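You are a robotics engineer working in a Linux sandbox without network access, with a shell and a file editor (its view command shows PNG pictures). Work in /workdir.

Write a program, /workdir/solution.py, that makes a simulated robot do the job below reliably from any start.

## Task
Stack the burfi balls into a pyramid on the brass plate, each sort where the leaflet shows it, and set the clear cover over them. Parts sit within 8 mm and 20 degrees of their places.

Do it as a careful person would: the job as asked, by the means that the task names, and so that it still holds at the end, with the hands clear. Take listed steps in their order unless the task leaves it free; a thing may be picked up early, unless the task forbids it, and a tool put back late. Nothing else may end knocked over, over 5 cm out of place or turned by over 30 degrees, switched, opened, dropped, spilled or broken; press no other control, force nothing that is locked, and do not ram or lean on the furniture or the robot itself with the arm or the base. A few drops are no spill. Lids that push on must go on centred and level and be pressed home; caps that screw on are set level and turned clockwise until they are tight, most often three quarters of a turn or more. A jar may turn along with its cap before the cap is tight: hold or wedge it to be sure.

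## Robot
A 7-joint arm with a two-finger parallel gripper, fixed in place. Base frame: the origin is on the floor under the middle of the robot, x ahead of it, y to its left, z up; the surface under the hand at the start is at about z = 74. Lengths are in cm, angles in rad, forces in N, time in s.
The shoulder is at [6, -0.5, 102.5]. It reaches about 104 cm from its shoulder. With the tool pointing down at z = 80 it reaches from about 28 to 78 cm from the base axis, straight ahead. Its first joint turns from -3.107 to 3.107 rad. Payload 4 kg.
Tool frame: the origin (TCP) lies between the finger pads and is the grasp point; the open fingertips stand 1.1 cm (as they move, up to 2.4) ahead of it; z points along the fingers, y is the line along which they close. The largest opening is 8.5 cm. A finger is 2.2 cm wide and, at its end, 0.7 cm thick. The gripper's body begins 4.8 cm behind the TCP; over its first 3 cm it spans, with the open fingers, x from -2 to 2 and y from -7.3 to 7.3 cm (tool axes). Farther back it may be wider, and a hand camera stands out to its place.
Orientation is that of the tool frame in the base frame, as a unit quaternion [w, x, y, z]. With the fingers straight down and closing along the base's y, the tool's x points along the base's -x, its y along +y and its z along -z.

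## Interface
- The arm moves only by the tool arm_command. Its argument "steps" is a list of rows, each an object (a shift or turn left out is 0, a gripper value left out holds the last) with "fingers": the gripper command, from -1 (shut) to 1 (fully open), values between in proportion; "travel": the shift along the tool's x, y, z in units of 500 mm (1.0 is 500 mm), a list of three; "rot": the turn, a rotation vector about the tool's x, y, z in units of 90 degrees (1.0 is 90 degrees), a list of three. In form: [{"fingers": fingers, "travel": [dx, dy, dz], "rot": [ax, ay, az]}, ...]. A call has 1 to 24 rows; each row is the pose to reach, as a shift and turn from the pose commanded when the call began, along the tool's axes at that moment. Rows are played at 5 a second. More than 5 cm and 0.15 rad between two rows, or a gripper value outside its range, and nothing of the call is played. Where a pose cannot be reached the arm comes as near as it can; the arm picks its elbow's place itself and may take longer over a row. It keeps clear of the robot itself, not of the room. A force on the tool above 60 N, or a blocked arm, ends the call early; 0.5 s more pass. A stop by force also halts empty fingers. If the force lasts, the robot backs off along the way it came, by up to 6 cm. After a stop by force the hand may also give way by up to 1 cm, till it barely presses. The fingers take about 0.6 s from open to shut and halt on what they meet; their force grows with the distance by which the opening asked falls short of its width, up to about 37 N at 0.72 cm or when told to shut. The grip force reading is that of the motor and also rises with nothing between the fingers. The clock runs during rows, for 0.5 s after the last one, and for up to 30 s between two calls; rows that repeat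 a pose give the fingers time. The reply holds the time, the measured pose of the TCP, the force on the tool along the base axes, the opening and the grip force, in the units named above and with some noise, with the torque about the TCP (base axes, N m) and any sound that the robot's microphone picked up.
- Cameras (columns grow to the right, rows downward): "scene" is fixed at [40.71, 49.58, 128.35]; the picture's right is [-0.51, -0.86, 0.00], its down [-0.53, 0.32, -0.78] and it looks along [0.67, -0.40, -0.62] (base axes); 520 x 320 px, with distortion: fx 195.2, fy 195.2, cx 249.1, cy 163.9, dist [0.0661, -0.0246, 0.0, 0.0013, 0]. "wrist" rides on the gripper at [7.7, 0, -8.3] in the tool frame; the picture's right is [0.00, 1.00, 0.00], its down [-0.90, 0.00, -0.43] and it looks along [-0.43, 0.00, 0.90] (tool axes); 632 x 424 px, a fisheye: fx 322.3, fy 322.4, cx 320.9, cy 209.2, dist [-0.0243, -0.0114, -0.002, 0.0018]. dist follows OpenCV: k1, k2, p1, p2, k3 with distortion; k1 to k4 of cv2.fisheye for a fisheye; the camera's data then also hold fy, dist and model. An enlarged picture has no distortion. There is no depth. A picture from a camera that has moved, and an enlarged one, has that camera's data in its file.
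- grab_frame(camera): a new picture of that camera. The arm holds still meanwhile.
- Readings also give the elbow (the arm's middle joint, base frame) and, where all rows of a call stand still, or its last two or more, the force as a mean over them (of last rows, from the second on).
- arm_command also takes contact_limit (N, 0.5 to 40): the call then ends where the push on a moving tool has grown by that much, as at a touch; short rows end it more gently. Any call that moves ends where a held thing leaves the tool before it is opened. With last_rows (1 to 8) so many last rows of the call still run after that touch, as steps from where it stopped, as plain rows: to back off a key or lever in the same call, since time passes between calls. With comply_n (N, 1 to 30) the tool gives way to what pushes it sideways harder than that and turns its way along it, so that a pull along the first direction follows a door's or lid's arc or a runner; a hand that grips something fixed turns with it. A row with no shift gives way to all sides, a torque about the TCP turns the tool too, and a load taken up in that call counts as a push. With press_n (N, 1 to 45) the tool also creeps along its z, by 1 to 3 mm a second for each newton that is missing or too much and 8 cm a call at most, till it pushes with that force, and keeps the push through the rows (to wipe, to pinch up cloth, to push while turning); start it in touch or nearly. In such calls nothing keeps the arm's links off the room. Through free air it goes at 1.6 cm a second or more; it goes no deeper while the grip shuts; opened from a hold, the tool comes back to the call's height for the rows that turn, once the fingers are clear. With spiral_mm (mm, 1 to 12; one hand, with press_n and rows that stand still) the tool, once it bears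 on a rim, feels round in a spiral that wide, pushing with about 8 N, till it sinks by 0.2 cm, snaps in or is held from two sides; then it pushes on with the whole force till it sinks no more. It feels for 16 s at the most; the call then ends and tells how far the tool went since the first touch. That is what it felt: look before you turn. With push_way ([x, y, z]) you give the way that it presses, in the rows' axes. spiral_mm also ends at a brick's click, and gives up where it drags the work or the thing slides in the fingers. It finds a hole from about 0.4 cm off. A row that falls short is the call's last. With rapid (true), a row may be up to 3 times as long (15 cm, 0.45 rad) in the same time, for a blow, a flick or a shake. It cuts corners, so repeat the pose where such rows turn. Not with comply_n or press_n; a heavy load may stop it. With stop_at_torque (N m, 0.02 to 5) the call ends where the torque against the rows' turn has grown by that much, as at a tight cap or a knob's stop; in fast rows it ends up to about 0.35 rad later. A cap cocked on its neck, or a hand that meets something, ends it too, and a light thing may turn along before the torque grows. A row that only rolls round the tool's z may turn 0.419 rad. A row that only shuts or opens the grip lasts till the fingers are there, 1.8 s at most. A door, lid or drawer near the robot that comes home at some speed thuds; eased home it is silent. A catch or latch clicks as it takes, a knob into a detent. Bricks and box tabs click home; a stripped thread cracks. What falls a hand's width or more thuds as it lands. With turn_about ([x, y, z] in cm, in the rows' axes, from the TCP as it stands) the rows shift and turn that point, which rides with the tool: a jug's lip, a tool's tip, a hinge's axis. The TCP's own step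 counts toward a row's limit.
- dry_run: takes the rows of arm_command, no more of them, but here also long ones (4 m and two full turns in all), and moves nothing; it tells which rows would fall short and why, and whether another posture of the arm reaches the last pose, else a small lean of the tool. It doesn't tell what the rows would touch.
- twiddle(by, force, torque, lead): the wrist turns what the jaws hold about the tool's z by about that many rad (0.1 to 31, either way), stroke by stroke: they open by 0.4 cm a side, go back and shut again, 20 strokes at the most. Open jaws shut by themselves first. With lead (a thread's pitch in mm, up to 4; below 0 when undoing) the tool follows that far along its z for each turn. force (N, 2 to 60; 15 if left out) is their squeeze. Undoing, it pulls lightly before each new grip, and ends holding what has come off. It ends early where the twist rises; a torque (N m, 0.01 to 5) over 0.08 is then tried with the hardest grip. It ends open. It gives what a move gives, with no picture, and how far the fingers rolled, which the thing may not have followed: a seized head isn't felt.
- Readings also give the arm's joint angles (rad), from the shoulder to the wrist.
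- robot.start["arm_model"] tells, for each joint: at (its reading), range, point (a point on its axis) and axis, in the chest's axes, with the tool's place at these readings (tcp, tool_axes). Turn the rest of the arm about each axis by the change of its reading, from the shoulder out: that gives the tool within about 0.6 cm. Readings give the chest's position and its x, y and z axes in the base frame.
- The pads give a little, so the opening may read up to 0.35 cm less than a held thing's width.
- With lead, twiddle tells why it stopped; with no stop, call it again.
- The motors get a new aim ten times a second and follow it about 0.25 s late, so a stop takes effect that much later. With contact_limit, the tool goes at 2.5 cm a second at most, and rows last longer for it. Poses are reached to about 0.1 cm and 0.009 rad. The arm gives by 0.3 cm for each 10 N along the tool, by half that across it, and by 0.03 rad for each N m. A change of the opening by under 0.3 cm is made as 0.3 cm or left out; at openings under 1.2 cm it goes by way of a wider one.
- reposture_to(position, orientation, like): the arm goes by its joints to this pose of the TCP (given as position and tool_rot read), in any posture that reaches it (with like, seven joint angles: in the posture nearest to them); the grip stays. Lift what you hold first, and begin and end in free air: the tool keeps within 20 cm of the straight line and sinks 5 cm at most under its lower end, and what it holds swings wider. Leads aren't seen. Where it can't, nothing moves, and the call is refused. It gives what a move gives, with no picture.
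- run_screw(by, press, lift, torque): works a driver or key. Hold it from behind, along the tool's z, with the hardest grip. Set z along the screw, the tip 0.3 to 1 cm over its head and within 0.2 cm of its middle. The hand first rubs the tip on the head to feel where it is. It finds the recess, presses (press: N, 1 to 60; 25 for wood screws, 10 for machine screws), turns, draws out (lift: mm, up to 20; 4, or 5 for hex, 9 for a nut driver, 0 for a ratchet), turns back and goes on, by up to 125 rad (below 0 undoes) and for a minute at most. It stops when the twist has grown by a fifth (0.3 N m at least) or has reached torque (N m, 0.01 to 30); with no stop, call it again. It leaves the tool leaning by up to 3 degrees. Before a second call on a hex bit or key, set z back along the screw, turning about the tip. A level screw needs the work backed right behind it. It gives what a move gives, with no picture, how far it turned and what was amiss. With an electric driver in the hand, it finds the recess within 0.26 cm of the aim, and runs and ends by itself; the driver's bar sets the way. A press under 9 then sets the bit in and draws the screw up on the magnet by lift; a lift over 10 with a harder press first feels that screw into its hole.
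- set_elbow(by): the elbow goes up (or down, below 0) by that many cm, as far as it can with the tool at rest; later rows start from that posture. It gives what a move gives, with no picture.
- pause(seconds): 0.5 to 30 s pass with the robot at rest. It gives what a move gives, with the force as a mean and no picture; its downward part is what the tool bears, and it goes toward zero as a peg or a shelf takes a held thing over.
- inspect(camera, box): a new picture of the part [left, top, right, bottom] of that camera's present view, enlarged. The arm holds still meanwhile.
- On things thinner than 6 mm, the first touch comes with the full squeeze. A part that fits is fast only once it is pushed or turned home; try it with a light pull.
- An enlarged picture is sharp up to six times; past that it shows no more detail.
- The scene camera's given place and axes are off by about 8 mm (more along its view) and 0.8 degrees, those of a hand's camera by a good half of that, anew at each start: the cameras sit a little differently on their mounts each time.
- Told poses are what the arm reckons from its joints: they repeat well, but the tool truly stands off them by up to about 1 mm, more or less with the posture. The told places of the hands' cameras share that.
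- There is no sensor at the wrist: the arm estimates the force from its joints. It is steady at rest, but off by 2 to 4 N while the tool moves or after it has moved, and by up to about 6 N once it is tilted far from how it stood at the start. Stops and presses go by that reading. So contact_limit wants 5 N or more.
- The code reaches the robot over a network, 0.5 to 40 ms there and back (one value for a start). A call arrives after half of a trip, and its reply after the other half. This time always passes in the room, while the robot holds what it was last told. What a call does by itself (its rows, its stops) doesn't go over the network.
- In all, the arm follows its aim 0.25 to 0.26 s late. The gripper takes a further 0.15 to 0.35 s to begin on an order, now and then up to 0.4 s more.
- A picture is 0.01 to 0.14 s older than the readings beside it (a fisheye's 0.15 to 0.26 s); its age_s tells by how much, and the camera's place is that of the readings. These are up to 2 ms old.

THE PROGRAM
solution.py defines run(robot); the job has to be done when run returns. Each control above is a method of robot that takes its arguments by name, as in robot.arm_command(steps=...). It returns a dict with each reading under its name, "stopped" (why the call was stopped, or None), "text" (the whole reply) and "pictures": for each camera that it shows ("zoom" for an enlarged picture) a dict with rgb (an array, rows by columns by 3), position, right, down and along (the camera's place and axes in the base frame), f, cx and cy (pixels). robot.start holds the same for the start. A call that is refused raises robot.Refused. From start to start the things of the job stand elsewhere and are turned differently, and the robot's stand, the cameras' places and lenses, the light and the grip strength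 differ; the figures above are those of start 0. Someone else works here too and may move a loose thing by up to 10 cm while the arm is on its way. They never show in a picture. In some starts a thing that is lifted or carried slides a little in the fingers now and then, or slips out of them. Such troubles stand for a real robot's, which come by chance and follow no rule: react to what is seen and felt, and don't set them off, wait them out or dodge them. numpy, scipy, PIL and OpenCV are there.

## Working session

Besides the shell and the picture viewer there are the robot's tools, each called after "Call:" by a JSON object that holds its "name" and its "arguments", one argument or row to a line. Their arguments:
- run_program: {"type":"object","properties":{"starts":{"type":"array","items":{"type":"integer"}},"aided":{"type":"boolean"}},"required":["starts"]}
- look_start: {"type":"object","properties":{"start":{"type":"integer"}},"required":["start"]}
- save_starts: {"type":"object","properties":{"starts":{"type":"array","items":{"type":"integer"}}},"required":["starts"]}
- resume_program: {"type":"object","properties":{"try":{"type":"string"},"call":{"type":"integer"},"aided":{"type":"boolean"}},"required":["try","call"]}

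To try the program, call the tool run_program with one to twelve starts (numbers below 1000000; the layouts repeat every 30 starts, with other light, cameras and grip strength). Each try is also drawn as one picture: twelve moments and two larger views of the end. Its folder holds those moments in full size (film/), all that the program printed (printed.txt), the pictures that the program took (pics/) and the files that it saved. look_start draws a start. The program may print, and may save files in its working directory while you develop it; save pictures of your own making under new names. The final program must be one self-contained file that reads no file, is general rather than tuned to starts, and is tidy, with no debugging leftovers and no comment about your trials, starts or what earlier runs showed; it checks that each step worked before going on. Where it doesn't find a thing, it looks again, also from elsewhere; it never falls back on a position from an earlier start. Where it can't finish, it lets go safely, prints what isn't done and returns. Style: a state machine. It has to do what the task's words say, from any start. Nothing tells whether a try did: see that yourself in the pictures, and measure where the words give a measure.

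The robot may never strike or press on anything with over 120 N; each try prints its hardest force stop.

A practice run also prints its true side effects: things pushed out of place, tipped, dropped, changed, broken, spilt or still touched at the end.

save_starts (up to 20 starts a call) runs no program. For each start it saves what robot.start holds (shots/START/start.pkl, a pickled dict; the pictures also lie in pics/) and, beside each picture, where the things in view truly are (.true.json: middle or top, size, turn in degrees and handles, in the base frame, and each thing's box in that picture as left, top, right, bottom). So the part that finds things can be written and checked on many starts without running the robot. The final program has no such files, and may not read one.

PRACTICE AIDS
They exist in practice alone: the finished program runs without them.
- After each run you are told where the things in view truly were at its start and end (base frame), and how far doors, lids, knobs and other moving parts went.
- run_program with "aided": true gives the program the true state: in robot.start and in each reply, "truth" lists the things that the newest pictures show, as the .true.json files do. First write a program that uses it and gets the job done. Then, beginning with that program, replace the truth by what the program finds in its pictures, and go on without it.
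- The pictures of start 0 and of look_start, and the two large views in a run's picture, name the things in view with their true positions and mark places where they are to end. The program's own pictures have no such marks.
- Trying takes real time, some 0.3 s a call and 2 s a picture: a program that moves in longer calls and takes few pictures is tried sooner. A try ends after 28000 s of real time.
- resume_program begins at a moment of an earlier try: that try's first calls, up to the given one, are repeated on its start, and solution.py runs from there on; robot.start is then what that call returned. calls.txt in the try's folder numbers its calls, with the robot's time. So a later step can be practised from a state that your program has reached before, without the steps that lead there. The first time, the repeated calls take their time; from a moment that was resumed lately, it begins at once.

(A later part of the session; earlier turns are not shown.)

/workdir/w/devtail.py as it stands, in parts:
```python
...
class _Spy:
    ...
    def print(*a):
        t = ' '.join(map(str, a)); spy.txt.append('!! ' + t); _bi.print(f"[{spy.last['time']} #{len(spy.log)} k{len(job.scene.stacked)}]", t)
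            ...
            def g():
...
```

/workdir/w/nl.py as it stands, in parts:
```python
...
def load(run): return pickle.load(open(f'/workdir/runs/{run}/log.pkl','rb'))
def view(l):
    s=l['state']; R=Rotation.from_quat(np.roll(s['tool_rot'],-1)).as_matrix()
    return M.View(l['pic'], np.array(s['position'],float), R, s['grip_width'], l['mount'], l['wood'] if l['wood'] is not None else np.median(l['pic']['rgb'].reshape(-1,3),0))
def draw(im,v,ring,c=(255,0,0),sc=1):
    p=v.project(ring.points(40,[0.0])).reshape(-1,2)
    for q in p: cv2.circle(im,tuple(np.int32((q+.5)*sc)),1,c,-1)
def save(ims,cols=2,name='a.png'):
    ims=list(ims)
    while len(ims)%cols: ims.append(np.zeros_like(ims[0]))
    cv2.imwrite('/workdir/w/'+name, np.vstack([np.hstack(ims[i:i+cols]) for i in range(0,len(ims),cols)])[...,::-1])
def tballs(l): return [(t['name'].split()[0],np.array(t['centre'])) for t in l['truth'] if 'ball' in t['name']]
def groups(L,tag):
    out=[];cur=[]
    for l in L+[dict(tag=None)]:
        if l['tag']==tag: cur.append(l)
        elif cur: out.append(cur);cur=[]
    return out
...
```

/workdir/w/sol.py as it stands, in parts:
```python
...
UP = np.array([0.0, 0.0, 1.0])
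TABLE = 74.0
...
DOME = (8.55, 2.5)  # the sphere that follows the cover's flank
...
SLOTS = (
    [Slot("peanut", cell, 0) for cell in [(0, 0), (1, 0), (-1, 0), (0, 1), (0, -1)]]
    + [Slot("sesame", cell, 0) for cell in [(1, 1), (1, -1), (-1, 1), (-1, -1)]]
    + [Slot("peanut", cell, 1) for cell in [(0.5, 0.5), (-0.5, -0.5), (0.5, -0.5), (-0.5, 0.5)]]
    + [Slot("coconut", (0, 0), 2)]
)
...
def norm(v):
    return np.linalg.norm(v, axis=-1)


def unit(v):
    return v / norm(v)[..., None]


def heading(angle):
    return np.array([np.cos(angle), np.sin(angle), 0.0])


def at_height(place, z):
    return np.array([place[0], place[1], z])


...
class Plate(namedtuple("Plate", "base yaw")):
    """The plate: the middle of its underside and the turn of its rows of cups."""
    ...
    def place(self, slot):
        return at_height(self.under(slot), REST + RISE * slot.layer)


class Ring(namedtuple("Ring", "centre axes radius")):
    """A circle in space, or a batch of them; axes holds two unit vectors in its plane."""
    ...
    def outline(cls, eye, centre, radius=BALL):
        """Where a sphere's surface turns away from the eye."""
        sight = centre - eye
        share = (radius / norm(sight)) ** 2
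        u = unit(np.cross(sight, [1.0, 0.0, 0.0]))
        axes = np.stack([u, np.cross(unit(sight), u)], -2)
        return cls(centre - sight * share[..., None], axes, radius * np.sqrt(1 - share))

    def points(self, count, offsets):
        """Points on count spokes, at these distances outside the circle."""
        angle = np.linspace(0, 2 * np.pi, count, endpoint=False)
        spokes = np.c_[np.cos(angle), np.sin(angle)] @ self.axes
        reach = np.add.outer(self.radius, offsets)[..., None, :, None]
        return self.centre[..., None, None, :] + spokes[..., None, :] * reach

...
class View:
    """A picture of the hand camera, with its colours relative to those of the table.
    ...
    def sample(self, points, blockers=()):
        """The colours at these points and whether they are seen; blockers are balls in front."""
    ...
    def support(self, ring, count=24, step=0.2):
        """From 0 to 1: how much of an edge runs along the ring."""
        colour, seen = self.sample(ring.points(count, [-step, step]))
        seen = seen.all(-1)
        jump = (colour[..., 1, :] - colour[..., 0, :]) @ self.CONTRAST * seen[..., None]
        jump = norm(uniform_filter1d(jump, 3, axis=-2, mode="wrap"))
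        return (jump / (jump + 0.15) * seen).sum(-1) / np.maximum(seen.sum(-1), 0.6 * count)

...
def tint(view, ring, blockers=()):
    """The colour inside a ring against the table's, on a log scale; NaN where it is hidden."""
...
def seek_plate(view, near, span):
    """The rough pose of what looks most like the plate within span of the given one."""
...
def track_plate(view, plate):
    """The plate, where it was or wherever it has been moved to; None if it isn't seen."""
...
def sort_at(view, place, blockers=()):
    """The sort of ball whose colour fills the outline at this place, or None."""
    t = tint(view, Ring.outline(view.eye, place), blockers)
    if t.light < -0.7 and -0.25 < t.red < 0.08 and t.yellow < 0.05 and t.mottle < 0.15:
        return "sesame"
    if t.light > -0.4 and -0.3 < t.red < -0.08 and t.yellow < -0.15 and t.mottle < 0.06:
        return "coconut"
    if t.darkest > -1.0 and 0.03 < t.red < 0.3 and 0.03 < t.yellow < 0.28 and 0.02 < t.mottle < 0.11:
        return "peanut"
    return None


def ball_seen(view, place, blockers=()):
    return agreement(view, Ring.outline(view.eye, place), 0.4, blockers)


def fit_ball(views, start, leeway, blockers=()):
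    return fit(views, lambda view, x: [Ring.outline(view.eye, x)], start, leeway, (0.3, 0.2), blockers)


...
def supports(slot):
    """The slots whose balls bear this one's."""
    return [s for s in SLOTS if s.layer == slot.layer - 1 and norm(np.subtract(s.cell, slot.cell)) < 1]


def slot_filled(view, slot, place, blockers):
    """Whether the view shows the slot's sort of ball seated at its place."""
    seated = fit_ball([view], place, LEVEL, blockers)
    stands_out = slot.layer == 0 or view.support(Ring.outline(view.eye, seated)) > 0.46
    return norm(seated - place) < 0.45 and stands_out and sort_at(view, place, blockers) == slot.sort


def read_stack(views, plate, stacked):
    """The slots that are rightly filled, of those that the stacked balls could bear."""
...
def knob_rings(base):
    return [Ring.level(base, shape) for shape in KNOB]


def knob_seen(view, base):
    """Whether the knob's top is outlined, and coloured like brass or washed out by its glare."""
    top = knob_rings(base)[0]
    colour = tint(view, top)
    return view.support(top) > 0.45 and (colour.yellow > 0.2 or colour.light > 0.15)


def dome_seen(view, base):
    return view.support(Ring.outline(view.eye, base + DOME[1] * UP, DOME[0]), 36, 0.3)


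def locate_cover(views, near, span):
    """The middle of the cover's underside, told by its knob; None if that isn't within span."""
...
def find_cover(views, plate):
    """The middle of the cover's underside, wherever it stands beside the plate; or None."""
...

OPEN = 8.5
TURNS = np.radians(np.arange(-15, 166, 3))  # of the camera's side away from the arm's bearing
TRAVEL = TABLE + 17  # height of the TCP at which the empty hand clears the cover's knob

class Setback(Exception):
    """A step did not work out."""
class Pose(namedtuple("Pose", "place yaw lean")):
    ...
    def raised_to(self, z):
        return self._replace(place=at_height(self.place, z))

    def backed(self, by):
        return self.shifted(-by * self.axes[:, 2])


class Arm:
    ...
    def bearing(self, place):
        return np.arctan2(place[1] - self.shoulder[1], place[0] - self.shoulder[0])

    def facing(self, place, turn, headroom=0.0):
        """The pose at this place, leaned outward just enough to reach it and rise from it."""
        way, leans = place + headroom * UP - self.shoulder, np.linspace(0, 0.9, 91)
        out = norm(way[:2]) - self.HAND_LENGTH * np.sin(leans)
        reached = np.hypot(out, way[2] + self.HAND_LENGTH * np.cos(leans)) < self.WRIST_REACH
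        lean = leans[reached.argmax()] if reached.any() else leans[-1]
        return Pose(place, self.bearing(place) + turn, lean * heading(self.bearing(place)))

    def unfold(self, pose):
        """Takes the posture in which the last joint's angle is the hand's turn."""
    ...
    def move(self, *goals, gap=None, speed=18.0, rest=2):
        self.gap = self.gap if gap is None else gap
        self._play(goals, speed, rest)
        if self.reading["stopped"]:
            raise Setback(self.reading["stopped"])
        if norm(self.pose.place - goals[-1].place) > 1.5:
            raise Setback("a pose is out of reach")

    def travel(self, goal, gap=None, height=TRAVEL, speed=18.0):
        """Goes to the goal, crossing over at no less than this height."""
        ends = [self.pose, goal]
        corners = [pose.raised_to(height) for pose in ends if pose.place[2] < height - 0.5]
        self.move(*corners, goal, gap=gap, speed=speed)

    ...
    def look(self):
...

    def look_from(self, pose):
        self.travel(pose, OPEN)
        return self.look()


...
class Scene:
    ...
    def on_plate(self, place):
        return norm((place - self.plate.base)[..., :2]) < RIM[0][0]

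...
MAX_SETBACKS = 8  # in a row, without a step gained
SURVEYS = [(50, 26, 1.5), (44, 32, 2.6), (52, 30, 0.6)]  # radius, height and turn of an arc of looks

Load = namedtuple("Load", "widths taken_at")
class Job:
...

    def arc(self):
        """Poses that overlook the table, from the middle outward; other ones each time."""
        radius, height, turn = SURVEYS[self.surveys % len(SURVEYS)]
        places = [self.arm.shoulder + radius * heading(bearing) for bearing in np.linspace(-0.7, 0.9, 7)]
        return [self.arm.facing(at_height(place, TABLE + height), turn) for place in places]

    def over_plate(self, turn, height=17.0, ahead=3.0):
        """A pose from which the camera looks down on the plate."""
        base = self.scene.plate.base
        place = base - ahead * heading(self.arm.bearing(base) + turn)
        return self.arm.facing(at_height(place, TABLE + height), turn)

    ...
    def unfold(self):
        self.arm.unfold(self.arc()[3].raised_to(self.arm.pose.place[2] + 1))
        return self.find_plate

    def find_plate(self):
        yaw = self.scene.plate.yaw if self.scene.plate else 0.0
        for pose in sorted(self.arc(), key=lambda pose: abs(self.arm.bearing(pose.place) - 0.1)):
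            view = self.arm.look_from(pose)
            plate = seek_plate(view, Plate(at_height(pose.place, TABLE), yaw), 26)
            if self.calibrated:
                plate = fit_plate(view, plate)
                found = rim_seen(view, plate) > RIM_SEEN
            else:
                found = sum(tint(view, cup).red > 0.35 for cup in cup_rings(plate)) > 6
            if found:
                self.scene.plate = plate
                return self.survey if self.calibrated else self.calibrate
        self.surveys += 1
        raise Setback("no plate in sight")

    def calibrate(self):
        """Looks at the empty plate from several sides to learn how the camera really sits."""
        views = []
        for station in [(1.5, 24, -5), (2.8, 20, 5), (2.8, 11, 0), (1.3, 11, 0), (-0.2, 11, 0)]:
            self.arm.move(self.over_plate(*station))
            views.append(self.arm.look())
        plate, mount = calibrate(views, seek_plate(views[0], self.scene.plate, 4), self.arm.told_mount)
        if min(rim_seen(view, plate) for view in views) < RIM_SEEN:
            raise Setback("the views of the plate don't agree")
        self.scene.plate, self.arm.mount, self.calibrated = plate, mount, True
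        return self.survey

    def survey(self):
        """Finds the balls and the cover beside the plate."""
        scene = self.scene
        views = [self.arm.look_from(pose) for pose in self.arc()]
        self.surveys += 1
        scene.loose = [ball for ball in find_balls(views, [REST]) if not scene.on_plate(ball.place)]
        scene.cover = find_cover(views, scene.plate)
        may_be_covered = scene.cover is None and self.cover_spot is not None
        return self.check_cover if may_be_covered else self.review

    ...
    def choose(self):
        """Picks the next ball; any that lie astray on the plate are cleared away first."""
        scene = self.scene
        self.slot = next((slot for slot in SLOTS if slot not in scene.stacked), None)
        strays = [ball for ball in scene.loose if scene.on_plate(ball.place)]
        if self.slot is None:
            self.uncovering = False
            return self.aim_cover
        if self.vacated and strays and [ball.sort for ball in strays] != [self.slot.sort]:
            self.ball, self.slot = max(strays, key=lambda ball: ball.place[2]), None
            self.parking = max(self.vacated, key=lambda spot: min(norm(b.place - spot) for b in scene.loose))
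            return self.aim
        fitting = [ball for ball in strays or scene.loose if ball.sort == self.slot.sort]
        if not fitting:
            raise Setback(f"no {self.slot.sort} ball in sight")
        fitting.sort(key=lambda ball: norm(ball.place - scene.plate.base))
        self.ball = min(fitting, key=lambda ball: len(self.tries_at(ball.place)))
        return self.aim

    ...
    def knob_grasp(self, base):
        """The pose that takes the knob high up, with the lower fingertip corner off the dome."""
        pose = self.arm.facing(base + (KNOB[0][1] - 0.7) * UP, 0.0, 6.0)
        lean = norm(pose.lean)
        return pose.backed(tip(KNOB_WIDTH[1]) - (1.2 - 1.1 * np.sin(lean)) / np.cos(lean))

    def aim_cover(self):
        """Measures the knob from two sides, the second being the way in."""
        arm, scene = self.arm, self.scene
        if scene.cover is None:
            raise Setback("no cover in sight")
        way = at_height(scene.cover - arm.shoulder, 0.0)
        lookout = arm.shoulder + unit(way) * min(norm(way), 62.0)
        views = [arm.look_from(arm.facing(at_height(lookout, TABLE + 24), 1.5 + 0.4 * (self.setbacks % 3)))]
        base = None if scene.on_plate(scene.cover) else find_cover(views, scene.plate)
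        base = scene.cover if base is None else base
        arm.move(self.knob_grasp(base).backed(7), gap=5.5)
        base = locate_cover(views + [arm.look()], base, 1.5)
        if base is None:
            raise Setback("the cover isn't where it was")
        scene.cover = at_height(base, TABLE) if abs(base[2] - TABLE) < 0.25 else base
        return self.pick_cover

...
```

```bash
cd /workdir/w; cat > d6.py <<'EOF'
from nl import *
L=load('010_start38'); l=L[51]; print(l['tag'],l['stacked']); v=view(l); plate=M.track_plate(v,M.Plate(*l['plate']))
st={M.SLOTS[i] for i in l['stacked']}
print([M.SLOTS.index(x) for x in M.read_stack([v],plate,st)])
im=l['pic']['rgb'].copy()
for i,slot in enumerate(M.SLOTS[:13]):
    p=plate.place(slot); q=M.fit_ball([v],p,M.LEVEL)
    print(i,q-p,M.sort_at(v,p),np.array(M.tint(v,M.Ring.outline(v.eye,p))),v.support(M.Ring.outline(v.eye,q)))
ims=[im]
L=load('010_start41')
for l in [x for x in L if x['tag']=='aim_cover'][:2]+groups(L,'survey')[0][1:4]:
    v=view(l); b=np.array([86.6,-24.5,74]); im=l['pic']['rgb'].copy()
    for r in M.knob_rings(b): draw(im,v,r)
    draw(im,v,M.Ring.outline(v.eye,b+M.DOME[1]*M.UP,M.DOME[0]),(0,255,0))
    print(l['tag'],l['cover'],v.tcp,M.dome_seen(v,b),v.support(M.knob_rings(b)[0]),np.array(M.tint(v,M.knob_rings(b)[0])),M.find_cover([v],M.Plate(*l['plate'])))
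    ims.append(im)
save(ims,3)
EOF
python d6.py; grep -n "cover" ../runs/010_start41/notes.txt | cut -c1-150 | tail -32; tail -22 ../runs/010_start36/notes.txt | cut -c1-200
```

```text
check_stack [3, 4, 2, 1, 0, 5]
[1, 9, 3, 5, 4, 0, 2]
0 [-0.02  0.03  0.  ] peanut [-0.13  0.14  0.16  0.06 -0.16] 0.5523965358734131
1 [0.11 0.15 0.  ] peanut [-0.11  0.13  0.16  0.06 -0.15] 0.6407561699549357
2 [0.26 0.08 0.  ] peanut [-0.15  0.14  0.12  0.07 -0.18] 0.5398622353871664
3 [0.09 0.13 0.  ] peanut [-0.12  0.13  0.17  0.07 -0.19] 0.5543634096781412
4 [ 0.05  0.29 -0.  ] peanut [-0.14  0.13  0.15  0.06 -0.19] 0.536799430847168
5 [ 0.06 -0.06  0.  ] sesame [-0.86  0.02 -0.22  0.09 -1.06] 0.7615110874176025
6 [0.03 0.24 0.  ] None [-1.24  0.87 -0.28  0.12 -0.52] 0.7988245487213135
7 [ 0.19 -0.05  0.  ] None [-1.22  0.87 -0.25  0.13 -0.47] 0.7915279865264893
8 [0.19 0.24 0.  ] None [-1.25  0.85 -0.26  0.11 -0.49] 0.7949948310852051
9 [0.24 0.06 0.  ] peanut [-0.39  0.16  0.26  0.08 -0.78] 0.47316960493723553
10 [-0.15 -0.08  0.  ] None [-0.84  0.42  0.    0.28 -0.58] 0.4625006516774495
11 [-0.03 -0.05 -0.  ] None [-0.49  0.21  0.27  0.3  -0.62] 0.3627085288365682
12 [ 0.11 -0.15 -0.  ] None [-0.59  0.24  0.27  0.26 -0.55] 0.39101354281107586
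aim_cover [ 86.72 -24.78  74.  ] [ 65.25 -18.2   98.09] 0.47312402725219727 0.0 [nan nan nan nan nan] None
aim_cover [ 86.72 -24.78  74.  ] [ 82.94 -23.56  92.94] 0.6367376261744006 0.6605364481608073 [ 0.05  0.03  0.35  0.02 -0.15] [ 86.56 -24.51  74.  ]
survey None [ 51.3  -20.9  100.04] 0.40154152446322977 0.0 [nan nan nan nan nan] None
survey None [55.38 -8.31 99.93] 0.5024066501193576 0.5062745412190756 [-0.34 -0.06  0.47  0.03 -0.46] [ 86.64 -24.71  74.  ]
survey None [ 55.71   5.02 100.05] 0.14203442467583552 0.0 [nan nan nan nan nan] None
96:504.1 #111 choose k14 loose 0 cover None
97:504.1 #111 aim_cover k14 None Plate(base=array([71.13,  7.56, 74.  ]), yaw=np.float64(-0.0616077388395578))
98:!! aim_cover: no cover in sight
99:504.1 #111 recover k14 None Plate(base=array([71.13,  7.56, 74.  ]), yaw=np.float64(-0.0616077388395578))
103:546.6 #122 choose k14 loose 0 cover None[]
104:546.6 #122 aim_cover k14 None Plate(base=array([71.13,  7.57, 74.  ]), yaw=np.float64(-0.048977236169783195))
105:!! aim_cover: no cover in sight
106:546.6 #122 recover k14 None Plate(base=array([71.13,  7.57, 74.  ]), yaw=np.float64(-0.048977236169783195))
110:590.8 #133 choose k14 loose 0 cover [ 86.72 -24.78  74.  ][]
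111:590.8 #133 aim_cover k14 [ 86.72 -24.78  74.  ] Plate(base=array([71.18,  7.56, 74.  ]), yaw=np.float64(-0.040603724109874284))
112:!! aim_cover: the cover isn't where it was
113:604.5 #135 recover k14 [ 86.72 -24.78  74.  ] Plate(base=array([71.18,  7.56, 74.  ]), yaw=np.float64(-0.040603724109874284))
117:651.7 #146 choose k14 loose 0 cover None[]
118:651.7 #146 aim_cover k14 None Plate(base=array([71.13,  7.57, 74.  ]), yaw=np.float64(-0.054802468769794374))
119:!! aim_cover: no cover in sight
120:651.7 #146 recover k14 None Plate(base=array([71.13,  7.57, 74.  ]), yaw=np.float64(-0.054802468769794374))
124:696.2 #157 choose k14 loose 0 cover None[]
125:696.2 #157 aim_cover k14 None Plate(base=array([71.13,  7.58, 74.  ]), yaw=np.float64(-0.04989816409027009))
126:!! aim_cover: no cover in sight
127:696.2 #157 recover k14 None Plate(base=array([71.13,  7.58, 74.  ]), yaw=np.float64(-0.04989816409027009))
131:740.6 #168 choose k14 loose 0 cover [ 86.65 -24.6   74.  ][]
132:740.6 #168 aim_cover k14 [ 86.65 -24.6   74.  ] Plate(base=array([71.13,  7.56, 74.  ]), yaw=np.float64(-0.053084807191555256))
133:!! aim_cover: the cover isn't where it was
134:754.4 #170 recover k14 [ 86.65 -24.6   74.  ] Plate(base=array([71.13,  7.56, 74.  ]), yaw=np.float64(-0.053084807191555256))
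138:801.6 #181 choose k14 loose 0 cover None[]
139:801.6 #181 aim_cover k14 None Plate(base=array([71.14,  7.61, 74.  ]), yaw=np.float64(-0.04427174726737597))
140:!! aim_cover: no cover in sight
141:801.6 #181 recover k14 None Plate(base=array([71.14,  7.61, 74.  ]), yaw=np.float64(-0.04427174726737597))
145:847.1 #192 choose k14 loose 0 cover None[]
146:847.1 #192 aim_cover k14 None Plate(base=array([71.15,  7.59, 74.  ]), yaw=np.float64(-0.05119460747864043))
147:!! aim_cover: no cover in sight
150:!! Not done: the cover isn't set.
442.7 #97 carry k13 coconut [ 64.59 -20.04  76.  ] hold [-0.04  0.    1.73] turn 165 w 3.15 plate [60.02 -1.85] -9.2
446.8 #98 set_down k13 coconut [ 64.59 -20.04  76.  ] hold [-0.04  0.    1.73] turn 84 w 3.15 plate [60.02 -1.87] -9.2
453.8 #99 check_stack k14 coconut [ 64.59 -20.04  76.  ] hold [-0.04  0.    1.73] turn 84 w 3.93 plate [60.   -1.83] -9.2
455.8 #100 choose k14 loose 1 cover [ 73.18 -44.22  74.  ]
455.8 #100 aim_cover k14 [ 73.18 -44.22  74.  ] Plate(base=array([60.04, -1.85, 74.  ]), yaw=np.float64(-0.16139972123176646))
463.3 #102 pick_cover k14 [ 73.21 -44.15  74.  ] Plate(base=array([60.04, -1.85, 74.  ]), yaw=np.float64(-0.16139972123176646))
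469.2 #103 carry_cover k14 [ 73.21 -44.15  74.  ] Plate(base=array([60.04, -1.85, 74.  ]), yaw=np.float64(-0.16139972123176646))
   STOP stopped in row 8: the held thing left the tool; the commanded pose is now the measured one [72.81, -43.82, 96.11] [1.5, -0.4, -0.3] 0.0
!! carry_cover: stopped in row 8: the held thing left the tool; the commanded pose is now the measured one
471.0 #103 recover k14 [ 73.21 -44.15  74.  ] Plate(base=array([60.04, -1.85, 74.  ]), yaw=np.float64(-0.16139972123176646))
476.1 #103 find_plate k14
484.0 #104 survey k14 mount [-0.34  0.09  0.38 -0.    0.    0.  ] wood [136. 126.  86.]
501.0 #111 review k14
520.1 #114 choose k14 loose 1 cover [ 73.23 -42.53  74.  ][('c', [70.1, 54.5, 76.2])]
520.1 #114 aim_cover k14 [ 73.23 -42.53  74.  ] Plate(base=array([59.93, -1.85, 74.  ]), yaw=np.float64(-0.17218869089687933))
531.7 #116 pick_cover k14 [ 73.27 -42.49  74.  ] Plate(base=array([59.93, -1.85, 74.  ]), yaw=np.float64(-0.17218869089687933))
537.4 #117 carry_cover k14 [ 73.27 -42.49  74.  ] Plate(base=array([59.93, -1.85, 74.  ]), yaw=np.float64(-0.17218869089687933))
547.0 #118 seat_cover k14 [ 73.27 -42.49  74.  ] Plate(base=array([59.97, -1.85, 74.  ]), yaw=np.float64(-0.17218869089687933))
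   STOP stopped in row 23: the force on the tool changed by as much as was asked; the commanded pose now lies on the row's line, as far along as the tool got [59.45, -1.85, 87.09] [0.2, -1.2, 2.5] 2.3
556.9 #118 check_cover k14 [ 73.27 -42.49  74.  ] Plate(base=array([59.97, -1.85, 74.  ]), yaw=np.float64(-0.17218869089687933))
565.7 #121 finish k14 [59.88 -1.9  74.33] Plate(base=array([59.97, -1.82, 74.  ]), yaw=np.float64(-0.17218869089687933))
!! Done: the pyramid stands under its cover.
```

View /workdir/w/a.png

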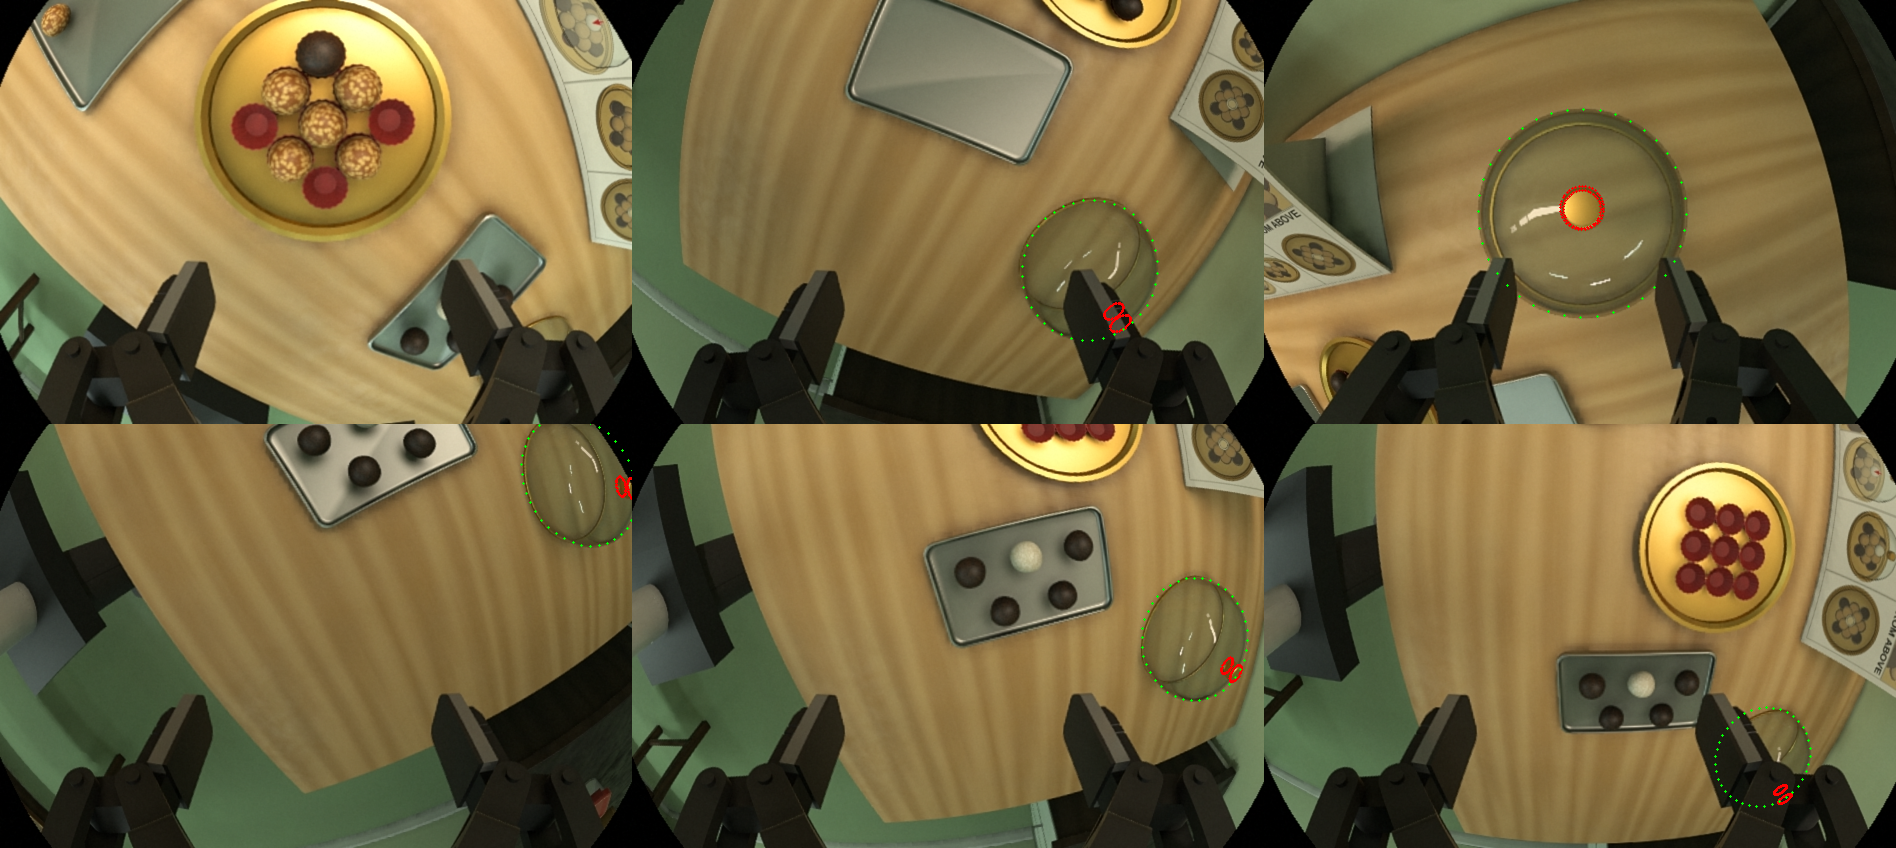

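```bash
cd /workdir/w; grep -E "set_down|check_stack" ../runs/010_start36/notes.txt | cut -c1-110 | head -30; cat > d7.py <<'EOF'
from nl import *
import glob
rows=[]
for run in sorted(glob.glob('../runs/010_*')):
    L=load(run.split('/')[-1])
    for n,l in enumerate(L):
        if l['tag'] not in('check_stack','review'): continue
        B=tballs(l); v=view(l); plate=M.Plate(*l['plate'])
        has=lambda s:any(M.norm(p-plate.place(s))<0.8 for _,p in B)
        st={M.SLOTS[i] for i in l['stacked']}
        for s in M.SLOTS[9:]:
            if not st.issuperset(M.supports(s)): continue
            if s.layer==1 and M.SLOTS[13] in st: continue
            p=plate.place(s); q=M.fit_ball([v],p,M.LEVEL); r=M.Ring.outline(v.eye,q)
            t=M.tint(v,M.Ring.outline(v.eye,p))
            c,seen=v.sample(r.points(32,[-1.2,-0.8,-0.4,-0.2,0.2,0.35])); g=np.log(c[...,0]+.02)/.7
            core,_=v.sample(M.Ring.outline(v.eye,p).points(12,[-1.5,-1.3,-1.1,-0.9])); core=np.log(core+.02)/.7
            rows.append([s in st,s.layer,M.norm(q-p),v.support(r),M.ball_seen(v,q),*t,np.mean(g[:,2]-g[:,4]),np.median(core[...,0]),np.percentile(core[...,0],10),np.percentile(core[...,1],10),np.median(core[...,1])-np.median(g[:,2]),M.slot_filled(v,s,p,[]),int(run[-2:]),n,M.SLOTS.index(s)])
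a=np.array(rows,float); np.save('d7.npy',a)
names='off sup seen light red yellow mottle darkest step core core10 coreg10 core-rim filled'.split()
for layer in (1,2):
  for f in (1,0):
    b=a[(a[:,0]==f)&(a[:,1]==layer)]; print('layer',layer,'filled',f,len(b)); print('      ',names)
    for q in (0,2,50,98,100): print('  ',q,np.percentile(b[:,2:-3],q,axis=0).round(2))
EOF
python d7.py
```

```text
90.9 #20 set_down k0 peanut [56.58 17.27 76.  ] hold [-0.07  0.    1.62] turn 120 w 3.15 plate [60.01 -1.81] -
98.8 #21 check_stack k1 peanut [56.58 17.27 76.  ] hold [-0.07  0.    1.62] turn 120 w 3.93 plate [60.02 -1.86
117.5 #26 set_down k1 peanut [62.99 17.7  76.  ] hold [-0.03 -0.    1.73] turn 147 w 3.19 plate [59.99 -1.82] 
125.5 #27 check_stack k2 peanut [62.99 17.7  76.  ] hold [-0.03 -0.    1.73] turn 147 w 3.97 plate [60.02 -1.8
144.2 #32 set_down k2 peanut [69.01 17.59 76.  ] hold [-0.07  0.    1.72] turn 144 w 3.15 plate [60.02 -1.83] 
152.2 #33 check_stack k3 peanut [69.01 17.59 76.  ] hold [-0.07  0.    1.72] turn 144 w 3.97 plate [60.   -1.8
171.4 #38 set_down k3 peanut [56.73 23.07 76.  ] hold [-0.06  0.    1.7 ] turn 108 w 3.15 plate [60.01 -1.8 ] 
179.4 #39 check_stack k4 peanut [56.73 23.07 76.  ] hold [-0.06  0.    1.7 ] turn 108 w 3.97 plate [59.99 -1.8
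199.6 #44 set_down k4 peanut [62.99 23.6  76.  ] hold [ 0.04 -0.    1.74] turn 114 w 3.15 plate [59.98 -1.85] 
207.6 #45 check_stack k5 peanut [62.99 23.6  76.  ] hold [ 0.04 -0.    1.74] turn 114 w 3.97 plate [60.   -1.8
226.8 #50 set_down k5 sesame [ 58.59 -20.16  76.  ] hold [-0.54  0.    1.68] turn 36 w 3.13 plate [59.99 -1.85
234.7 #51 check_stack k6 sesame [ 58.59 -20.16  76.  ] hold [-0.54  0.    1.68] turn 35 w 3.93 plate [60.02 -1
254.1 #56 set_down k6 sesame [ 70.42 -20.14  76.  ] hold [0.41 0.   1.73] turn 133 w 3.19 plate [60.02 -1.84] 
261.9 #57 check_stack k7 sesame [ 70.42 -20.14  76.  ] hold [0.41 0.   1.73] turn 132 w 3.89 plate [60.02 -1.8
280.4 #62 set_down k7 sesame [ 61.09 -25.29  76.  ] hold [-0.39  0.    1.78] turn 123 w 3.15 plate [60.01 -1.8
288.2 #63 check_stack k8 sesame [ 61.09 -25.29  76.  ] hold [-0.39  0.    1.78] turn 122 w 3.93 plate [60.   -
308.8 #68 set_down k8 sesame [ 67.72 -25.19  76.  ] hold [0.49 0.   1.72] turn 42 w 3.19 plate [59.99 -1.81] -
316.8 #69 check_stack k9 sesame [ 67.72 -25.19  76.  ] hold [0.49 0.   1.72] turn 43 w 3.89 plate [60.03 -1.8 
337.8 #74 set_down k9 peanut [68.67 23.48 76.  ] hold [0.01 0.   1.73] turn 81 w 3.19 plate [60.   -1.83] -9.2
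344.8 #75 check_stack k10 peanut [68.67 23.48 76.  ] hold [0.01 0.   1.73] turn 81 w 3.89 plate [59.99 -1.83] 
365.4 #80 set_down k10 peanut [56.72 29.19 76.  ] hold [-0.02 -0.    1.68] turn 84 w 3.15 plate [60.01 -1.84] 
372.9 #81 check_stack k11 peanut [56.72 29.19 76.  ] hold [-0.02 -0.    1.68] turn 84 w 3.97 plate [60.03 -1.8
393.1 #86 set_down k11 peanut [62.27 29.62 76.  ] hold [ 0.48 -0.    1.73] turn 129 w 3.15 plate [60.02 -1.87]
400.9 #87 check_stack k12 peanut [62.27 29.62 76.  ] hold [ 0.48 -0.    1.73] turn 129 w 3.93 plate [60.01 -1.
420.8 #92 set_down k12 peanut [68.26 29.75 76.  ] hold [-0.45 -0.    1.72] turn 126 w 3.09 plate [60.01 -1.82]
428.6 #93 check_stack k13 peanut [68.26 29.75 76.  ] hold [-0.45 -0.    1.72] turn 126 w 3.89 plate [60.02 -1.
446.8 #98 set_down k13 coconut [ 64.59 -20.04  76.  ] hold [-0.04  0.    1.73] turn 84 w 3.15 plate [60.02 -1.
453.8 #99 check_stack k14 coconut [ 64.59 -20.04  76.  ] hold [-0.04  0.    1.73] turn 84 w 3.93 plate [60.   
layer 1 filled 1 212
       ['off', 'sup', 'seen', 'light', 'red', 'yellow', 'mottle', 'darkest', 'step', 'core', 'core10', 'coreg10', 'core-rim', 'filled']
   0 [ 0.    0.5   0.39 -0.51  0.07  0.1   0.04 -0.66  0.26 -0.38 -0.54 -0.69 -0.2   1.  ]
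   2 [ 0.02  0.53  0.45 -0.43  0.09  0.12  0.04 -0.59  0.52 -0.3  -0.42 -0.58 -0.15  1.  ]
   50 [ 0.09  0.6   0.63 -0.25  0.11  0.15  0.06 -0.34  0.7  -0.08 -0.21 -0.38  0.05  1.  ]
   98 [ 0.26  0.68  0.84 -0.08  0.15  0.19  0.08 -0.13  0.96  0.09 -0.03 -0.19  0.17  1.  ]
   100 [ 0.41  0.7   0.91 -0.05  0.17  0.22  0.08 -0.09  1.05  0.16 -0.01 -0.15  0.19  1.  ]
layer 1 filled 0 243
       ['off', 'sup', 'seen', 'light', 'red', 'yellow', 'mottle', 'darkest', 'step', 'core', 'core10', 'coreg10', 'core-rim', 'filled']
   0 [ 0.01  0.29  0.06 -1.25 -0.05 -0.02  0.05 -2.01 -0.41 -1.61 -2.08 -2.38 -1.25  0.  ]
   2 [ 0.03  0.3   0.15 -1.08  0.09  0.04  0.06 -1.92 -0.31 -1.27 -1.96 -2.24 -0.83  0.  ]
   50 [ 0.18  0.39  0.31 -0.74  0.14  0.23  0.12 -1.45 -0.14 -0.33 -1.05 -1.31  0.15  0.  ]
   98 [ 0.41  0.49  0.52 -0.4   0.22  0.35  0.19 -0.79  0.14  0.2  -0.22 -0.33  0.71  0.  ]
   100 [ 0.45  0.51  0.57 -0.34  0.26  0.36  0.22 -0.63  0.2   0.34 -0.05 -0.19  0.83  1.  ]
layer 2 filled 1 35
       ['off', 'sup', 'seen', 'light', 'red', 'yellow', 'mottle', 'darkest', 'step', 'core', 'core10', 'coreg10', 'core-rim', 'filled']
   0 [ 0.02  0.81  0.61  0.09 -0.19 -0.32  0.01 -0.19  0.72 -0.08 -0.13  0.07  0.22  1.  ]
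   2 [ 0.03  0.81  0.7   0.11 -0.19 -0.32  0.01 -0.16  0.72 -0.06 -0.11  0.08  0.22  1.  ]
   50 [ 0.07  0.83  0.9   0.3  -0.15 -0.3   0.02  0.09  0.8   0.21  0.16  0.32  0.25  1.  ]
   98 [ 0.19  0.84  0.96  0.45 -0.14 -0.25  0.03  0.22  0.91  0.34  0.3   0.45  0.28  1.  ]
   100 [ 0.2   0.84  0.96  0.46 -0.14 -0.25  0.03  0.23  0.92  0.35  0.3   0.46  0.28  1.  ]
layer 2 filled 0 11
       ['off', 'sup', 'seen', 'light', 'red', 'yellow', 'mottle', 'darkest', 'step', 'core', 'core10', 'coreg10', 'core-rim', 'filled']
   0 [ 0.04  0.34  0.19 -1.03  0.09  0.13  0.06 -1.33 -0.33 -1.05 -1.28 -1.59 -0.62  0.  ]
   2 [ 0.04  0.34  0.2  -1.02  0.1   0.14  0.06 -1.32 -0.33 -1.04 -1.28 -1.58 -0.61  0.  ]
   50 [ 0.21  0.38  0.3  -0.92  0.13  0.19  0.09 -1.26 -0.24 -0.9  -1.2  -1.46 -0.47  0.  ]
   98 [ 0.33  0.43  0.49 -0.77  0.15  0.25  0.12 -1.1  -0.19 -0.73 -0.93 -1.14 -0.22  0.  ]
   100 [ 0.35  0.44  0.51 -0.76  0.15  0.26  0.12 -1.1  -0.19 -0.73 -0.9  -1.1  -0.2   0.  ]
```

```bash
cd /workdir/w; cat > d8.py <<'EOF'
from nl import *
a=np.load('d7.npy'); e=a[(a[:,0]==0)&(a[:,1]==1)]
ok=(e[:,9]>-1.0)&(e[:,6]>0.03)&(e[:,6]<0.3)&(e[:,7]>0.03)&(e[:,7]<0.28)&(e[:,8]<0.11)
print(e[ok][:,2:11]); f=a[(a[:,0]==1)]; print(f[np.argsort(f[:,10])[:4]])
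L=load('010_start41'); l=L[10]
class A(M.Arm):
    def __init__(s): s.shoulder=np.array([6,-.5,102.5])
arm=A()
def views(R,h,turn,gap,bs):
    out=[]
    for b in bs:
        p=arm.facing(M.at_height(arm.shoulder+R*M.heading(b),74+h),turn)
        out.append(M.View(l['pic'],p.place,p.axes,gap,l['mount'],l['wood']))
    return out
X,Y=np.meshgrid(np.arange(95,25,-3.),np.arange(62,-66,-3.),indexing='ij')
def cover(vs):
    P=np.stack([X,Y,0*X+76],-1); n=0;m=0
    for v in vs:
        _,seen=v.sample(M.Ring.outline(v.eye,P).points(12,[0.3])); n=n+((seen.mean((-1,-2))>.9)&(M.unit(v.eye-P)[...,2]>.62))
        B=P-2*M.UP
        _,s1=v.sample(M.knob_rings(B)[0].points(12,[0.3])); _,s2=v.sample(M.Ring.outline(v.eye,B+2.5*M.UP,8.55).points(24,[0.0]))
        m=m+((s1.mean((-1,-2))>.9)&(s2.mean((-1,-2))>.65)&(M.unit(v.eye-B-12*M.UP)[...,2]>.55))
    for x,r,q in zip(X[:,0],n,m): print('%3d '%x+''.join(str(min(9,k)) if k else '.' for k in r)+'   '+''.join(str(min(9,k)) if k else '.' for k in q))
import sys
for name,vs in [('old',views(50,26,1.5,8.5,np.linspace(-.7,.9,7))),
  ('60/28/1.5 x11',views(60,28,1.5,0,np.linspace(-.8,.9,11))),
  ('two',views(46,26,1.5,0,np.linspace(-.85,1.0,8))+views(64,28,1.5,0,np.linspace(-.75,.85,9))),
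  ]:
    print(name); cover(vs)
EOF
python d8.py
```

```text
[[ 0.14  0.4   0.39 -0.57  0.14  0.24  0.05 -0.86 -0.21]
 [ 0.14  0.4   0.3  -0.53  0.13  0.25  0.06 -0.81 -0.19]
 [ 0.06  0.4   0.27 -0.65  0.18  0.23  0.1  -0.99 -0.14]
 [ 0.13  0.39  0.16 -0.58  0.17  0.22  0.1  -0.83 -0.12]
 [ 0.38  0.38  0.33 -0.38  0.12  0.18  0.06 -0.69  0.15]
 [ 0.38  0.37  0.28 -0.34  0.12  0.17  0.05 -0.63  0.16]
 [ 0.22  0.43  0.39 -0.4   0.13  0.24  0.06 -0.7  -0.25]
 [ 0.27  0.42  0.42 -0.47  0.13  0.25  0.06 -0.78 -0.24]
 [ 0.19  0.47  0.34 -0.41  0.17  0.26  0.07 -0.79 -0.23]
 [ 0.03  0.32  0.28 -0.43  0.17  0.27  0.09 -0.82 -0.13]
 [ 0.02  0.36  0.33 -0.61  0.13  0.24  0.06 -0.93 -0.14]
 [ 0.01  0.35  0.27 -0.49  0.13  0.26  0.06 -0.82 -0.14]
 [ 0.11  0.4   0.28 -0.52  0.15  0.21  0.1  -0.91 -0.22]
 [ 0.26  0.43  0.3  -0.61  0.17  0.19  0.11 -0.98 -0.21]
 [ 0.18  0.4   0.34 -0.54  0.13  0.24  0.07 -0.84 -0.16]
 [ 0.04  0.34  0.18 -0.56  0.13  0.26  0.08 -0.93 -0.08]]
[[  1.     1.     0.41   0.52   0.49  -0.25   0.11   0.16   0.04  -0.61   0.26  -0.09  -0.2   -0.32   0.11   1.    33.   192.    11.  ]
 [  1.     1.     0.14   0.5    0.45  -0.33   0.13   0.15   0.05  -0.56   0.39  -0.12  -0.3   -0.42   0.04   1.    33.   164.    11.  ]
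 [  1.     1.     0.14   0.53   0.52  -0.16   0.11   0.14   0.05  -0.25   0.43   0.03  -0.1   -0.25   0.07   1.    33.   165.    10.  ]
 [  1.     1.     0.09   0.53   0.52  -0.29   0.1    0.15   0.05  -0.46   0.51  -0.21  -0.31  -0.47  -0.14   1.    33.   139.     9.  ]]
old
 95 .................111.....1.................   ...........................................
 92 ................111111111111...............   ...........................................
 89 .........111111221111122211111..1..........   ...........................................
 86 .........11111222221122222111221111........   ..................1111...11................
 83 ........1111112222212222221222221111.......   ............111..111111111111..............
 80 .....11122221122221112222112222221111......   ...........1111121111122111111..1..........
 77 ...1111122221122221112221112222211111111...   ..........111111211111221111122111.........
 74 ..111112222211222211123211122221112222111..   ......11112111122111122111112211111........
 71 ..1122112221111232212332212222111222221111.   .....1111121111211111311111221111111.......
 68 .12222112223111333333333323332111222222111.   .....1111121111311112211112111111112111....
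 65 1122221112232323333343333333331122222111111   ....111111211112212223322232111112221111...
 62 1122221112333333333343333433332333311111111   ..112211113111223322233222331111321111111..
 59 1122221112333334333344333433333333211111111   11112211112232223332233322332223211111111..
 56 1112222122333334433344334433334333311111111   11111211112333223332233323332223211111111..
 53 1111222222233334443444334433344333322111111   11111211122333323333333323332233321111111..
 50 1111122222233334444444444433444333322222...   1111111122223333333333333333233332222......
 47 111111222223333443343343333444333332221....   1111111222223333322222122333333322221......
 44 111111122222333433333333344344333322221....   1111111122223332221222222123333322221......
 41 111111112222333332334333333333333322222....   .111111122222221222222222222233222221......
 38 11111111222233233434434433322233332222111..   ..11111112222223222332322322112222221111...
 35 ..1111111222333334454454333222223222221111.   ...1111111221222333333333322111122211111...
 32 ....11111222334445565555543221122222211111.   .....11111222333433433334332111.22111111...
 29 .....1111122334445565655444221111222111111.   ......111122223334333233333221...111111....
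 26 ......1111223334455556554433211.112211111..   .......11112222333322212332221....1111.....
60/28/1.5 x11
 95 .....122223322233332333323332223222111.....   ..........1111111122112221111111...........
 92 ..1111222233333333333333333332333222111....   .........111122212222322221222111..........
 89 ..111122223333333332333333333333332232221..   ......1122212222332223222232222112111......
 86 .12223333333333333323333333333333333322211.   ....1111222232223322232223322223222111.....
 83 1222233333233333333233323333233333333322211   ....1112222232223222232223222333222111.....
 80 1233333333233332333233323332333333333323322   ..112223322332223222322222222332222322211..
 77 2333333333233332333233323332333323333333332   111122233222322232223222222223222233222111.
 74 2333332333323332332233223332333233333233332   111222223222322232222222222232222322222211.
 71 2233332333323322322222232223333233332333332   2223322232222222222222212222222232222233222
 68 2223333233323222322322232222222333323333332   2222322222222221122122112211222222222332222
 65 2223333223223222322322332232223332233333322   2222322222221221122122122112211222223222222
 62 2222333323222322322332332332232222333332222   2222232222221221222122122122212222222222222
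 59 2222233223222322333444443432232223333222222   2222222221221222332332332322122211222222222
 56 2222223222322343444444444444432232222222222   1222222221222332333333332332222112222222111
 53 1222223222333445445555455454433332222222221   1122221221122233434434434333332122212211111
 50 1122222322344445566566665655454432221112111   1112221122233333444444454444333322111111111
 47 1112222333444556676767777666554432211111111   1111222123233344545545555544343322111111111
 44 1111222233344556777777877776654433211111111   1111122233344454555545455554543322211..1...
 41 11111222333445667777777777766554332111...11   111111222334445555454545455554332211.......
 38 .111112223345566676767777766655433221......   ..1111222333445545454444454554432211.......
 35 ..11112223345556676766767666555443221......   ...1111223334444444333343444444322111......
 32 ...1111223344555666766666665554443221......   ....11112233334433222222333443332211.......
 29 ....1112233444556665566565554444332111.....   .....1112222333332......123333332211.......
 26 .....11122334445565555545544443333211......   ......11122222221.........122222221........
two
 95 ....2222222222233222233222233222222222111..   .......1111122111222212222211221111........
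 92 .1112222333322233222234222233222233222111..   ......111112222222222122222122221111.......
 89 111222222333223443323433333323223332222111.   ......211112222122222222222222222111111....
 86 1112222223322334433445333344333233322222222   ..11112222222221222212222212222211222111...
 83 2223332223433444434445433454433343222233222   .1111222222222213222123321122221222222111..
 80 2222332333444444544445445454443443232333222   .1111222221222223332133332222311222222111..
 77 2222332333354444445434445544444544433333222   1222222222133232333234332233322122222122221
 74 2222245444465443445344444444446444434422222   1222212223223343332334322344322322221222221
 71 2223335444445443445344443444345444454332222   1222211223223333332334322433323332122222221
 68 2333335544435443444344444444354444453333222   1222221344323333432334223433223443233222221
 65 2333335444434443444444464444454433445444332   1222332244333433433344324433233333233222211
 62 1344445544434444556555565545544434455444432   1122332243333344333443334442343333333311111
 59 2344444444445656555655555565544344554444322   1113332234332344433553355434343343222321111
 56 2334444344445556646665665655555544443333322   1113443234443444444544455344444332233332211
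 53 2333444455556556657766767556665554433333322   1223343224443455444544554545444333333332221
 50 2333344446556567777786787667664454433333322   222234423354344455555465454554433433322221.
 47 2233344444556577787888977877756554433332222   222233443355455655566566456454444433111111.
 44 2222334444556677898898988987766554443311111   122223343345455656556665565555554422211111.
 41 1222234444456688899899999889766653342111111   111222344345446656666655655655543322211111.
 38 1122223444456789899999999998776543322211111   111222243334555765656557565655543322211111.
 35 1112222444566788999999999998775544322211111   111122224333555556555456555655533322111111.
 32 1111222244556688999999999999765544322211111   .11112223444555654444444455554433211.......
 29 .111122244456679989899899887765543211.11...   ...112222334455544444444444454432111.......
 26 ...1112234445677986666666776665443211......   ....1122223334334434333344333332211........
```

```bash
cd /workdir/w; cat > ed.py <<'EOF'
class Ed:
    def __init__(s,f='sol.py'): s.f=f; s.s=open(f).read()
    def rep(s,a,b):
        assert s.s.count(a)==1,(s.s.count(a),a); s.s=s.s.replace(a,b)
    def span(s,a,b,new):
        i=s.s.index(a); j=s.s.index(b,i); s.s=s.s[:i]+new+s.s[j:]
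    def done(s):
        open(s.f,'w').write(s.s); compile(s.s,s.f,'exec')
        open('../solution.py','w').write(s.s+open('devtail.py').read())
EOF
python - <<'EOF'
from ed import Ed
e=Ed()
e.rep('''    if t.light < -0.7 and -0.25 < t.red < 0.08 and''','''    if t.light < -0.7 and -0.25 < t.red < 0.12 and''')
e.rep("0.02 < t.mottle < 0.11","0.014 < t.mottle < 0.11")
e.rep('''def slot_filled(view, slot, place, blockers):''','''def stands_out(view, place):
    """Whether the outline at this place is brighter inside than outside, as a ball on others is."""
    colour, seen = view.sample(Ring.outline(view.eye, place).points(32, [-0.4, 0.2]))
    inside, outside = np.log(colour[..., 0].T + 0.02) / View.GAMMA
    return np.sum((inside - outside) * seen.all(1)) > 0.2 * seen.all(1).sum()


def slot_filled(view, slot, place, blockers):''')
e.rep('''    stands_out = slot.layer == 0 or view.support(Ring.outline(view.eye, seated)) > 0.46
    return norm(seated - place) < 0.45 and stands_out and sort_at(view, place, blockers) == slot.sort
''','''    in_place = norm(seated - place) < 0.5 and (slot.layer == 0 or stands_out(view, seated))
    return in_place and sort_at(view, place, blockers) == slot.sort
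''')
e.rep("OPEN = 8.5\n","OPEN = 8.5\nNARROW = 1.5  # the opening at which the fingers hide least of the table\n")
e.rep('''    def look_from(self, pose):
        self.travel(pose, OPEN)''','''    def look_from(self, pose, gap=OPEN):
        self.travel(pose, gap)''')
e.rep('''SURVEYS = [(50, 26, 1.5), (44, 32, 2.6), (52, 30, 0.6)]  # radius, height and turn of an arc of looks
''','')
e.span('    def arc(self):','    def over_plate(','''    def lookouts(self):
        """Poses on two arcs that overlook the table; they differ from survey to survey."""
        shift = (self.surveys + 1) % 3 - 1
        bearings = np.linspace(-0.75, 0.95, 9) + 0.07 * shift
        near = [50 * heading(bearing) + 26 * UP for bearing in bearings]
        far = [63 * heading(bearing - 0.05) + 31 * UP for bearing in bearings[::-1]]
        foot = at_height(self.arm.shoulder, TABLE)
        return [self.arm.facing(foot + way, 1.5 + 0.4 * shift) for way in near + far]

''')
e.rep("self.arm.unfold(self.arc()[3].raised_to(self.arm.pose.place[2] + 1))","self.arm.unfold(self.lookouts()[4].raised_to(self.arm.pose.place[2] + 1))")
e.rep('''        yaw = self.scene.plate.yaw if self.scene.plate else 0.0
        for pose in sorted(self.arc(), key=lambda pose: abs(self.arm.bearing(pose.place) - 0.1)):
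            view = self.arm.look_from(pose)
            plate = seek_plate(view, Plate(at_height(pose.place, TABLE), yaw), 26)
''','''        last = self.scene.plate or Plate(self.arm.pose.place, 0.0)
        for pose in sorted(self.lookouts(), key=lambda pose: norm((pose.place - last.base)[:2])):
            view = self.arm.look_from(pose, NARROW)
            plate = seek_plate(view, Plate(at_height(pose.place, TABLE), last.yaw), 26)
''')
e.rep("self.arm.move(self.over_plate(*station))","self.arm.move(self.over_plate(*station), gap=OPEN)")
e.rep("[self.arm.look_from(pose) for pose in self.arc()]","[self.arm.look_from(pose, NARROW) for pose in self.lookouts()]")
e.span('''        lookout = arm.shoulder + unit(way)''','''        if base is None:
            raise Setback("the cover isn't where''','''        lookout = at_height(arm.shoulder + unit(way) * min(norm(way), 62.0), TABLE + 26)
        view = arm.look_from(arm.facing(lookout, 1.5 + 0.4 * (self.setbacks % 3)), NARROW)
        base = None if scene.on_plate(scene.cover) else find_cover([view], scene.plate)
        base = scene.cover if base is None else base
        views = [view] if knob_seen(view, base) else []
        arm.move(self.knob_grasp(base).backed(7), gap=5.5)
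        base = locate_cover(views + [arm.look()], base, 1.5)
''')
e.done()
EOF
cat > d9.py <<'EOF'
from nl import *
L=load('010_start31'); ims=[]
for l in [x for x in L if x['tag']=='carry_cover']:
    v=view(l); im=l['pic']['rgb'].copy(); ims.append(im.copy()); im[v.image[...,3]<.99,0]=200; ims.append(im)
save(ims,2)
EOF
python d9.py; grep -h " calibrate" ../runs/010*/notes.txt
```

```text
4.5 #1 calibrate k0
5.0 #1 calibrate k0
12.9 #1 calibrate k0
4.6 #1 calibrate k0
14.4 #1 calibrate k0
14.4 #1 calibrate k0
3.8 #1 calibrate k0
4.9 #1 calibrate k0
13.9 #1 calibrate k0
4.0 #1 calibrate k0
13.0 #1 calibrate k0
5.6 #1 calibrate k0
```

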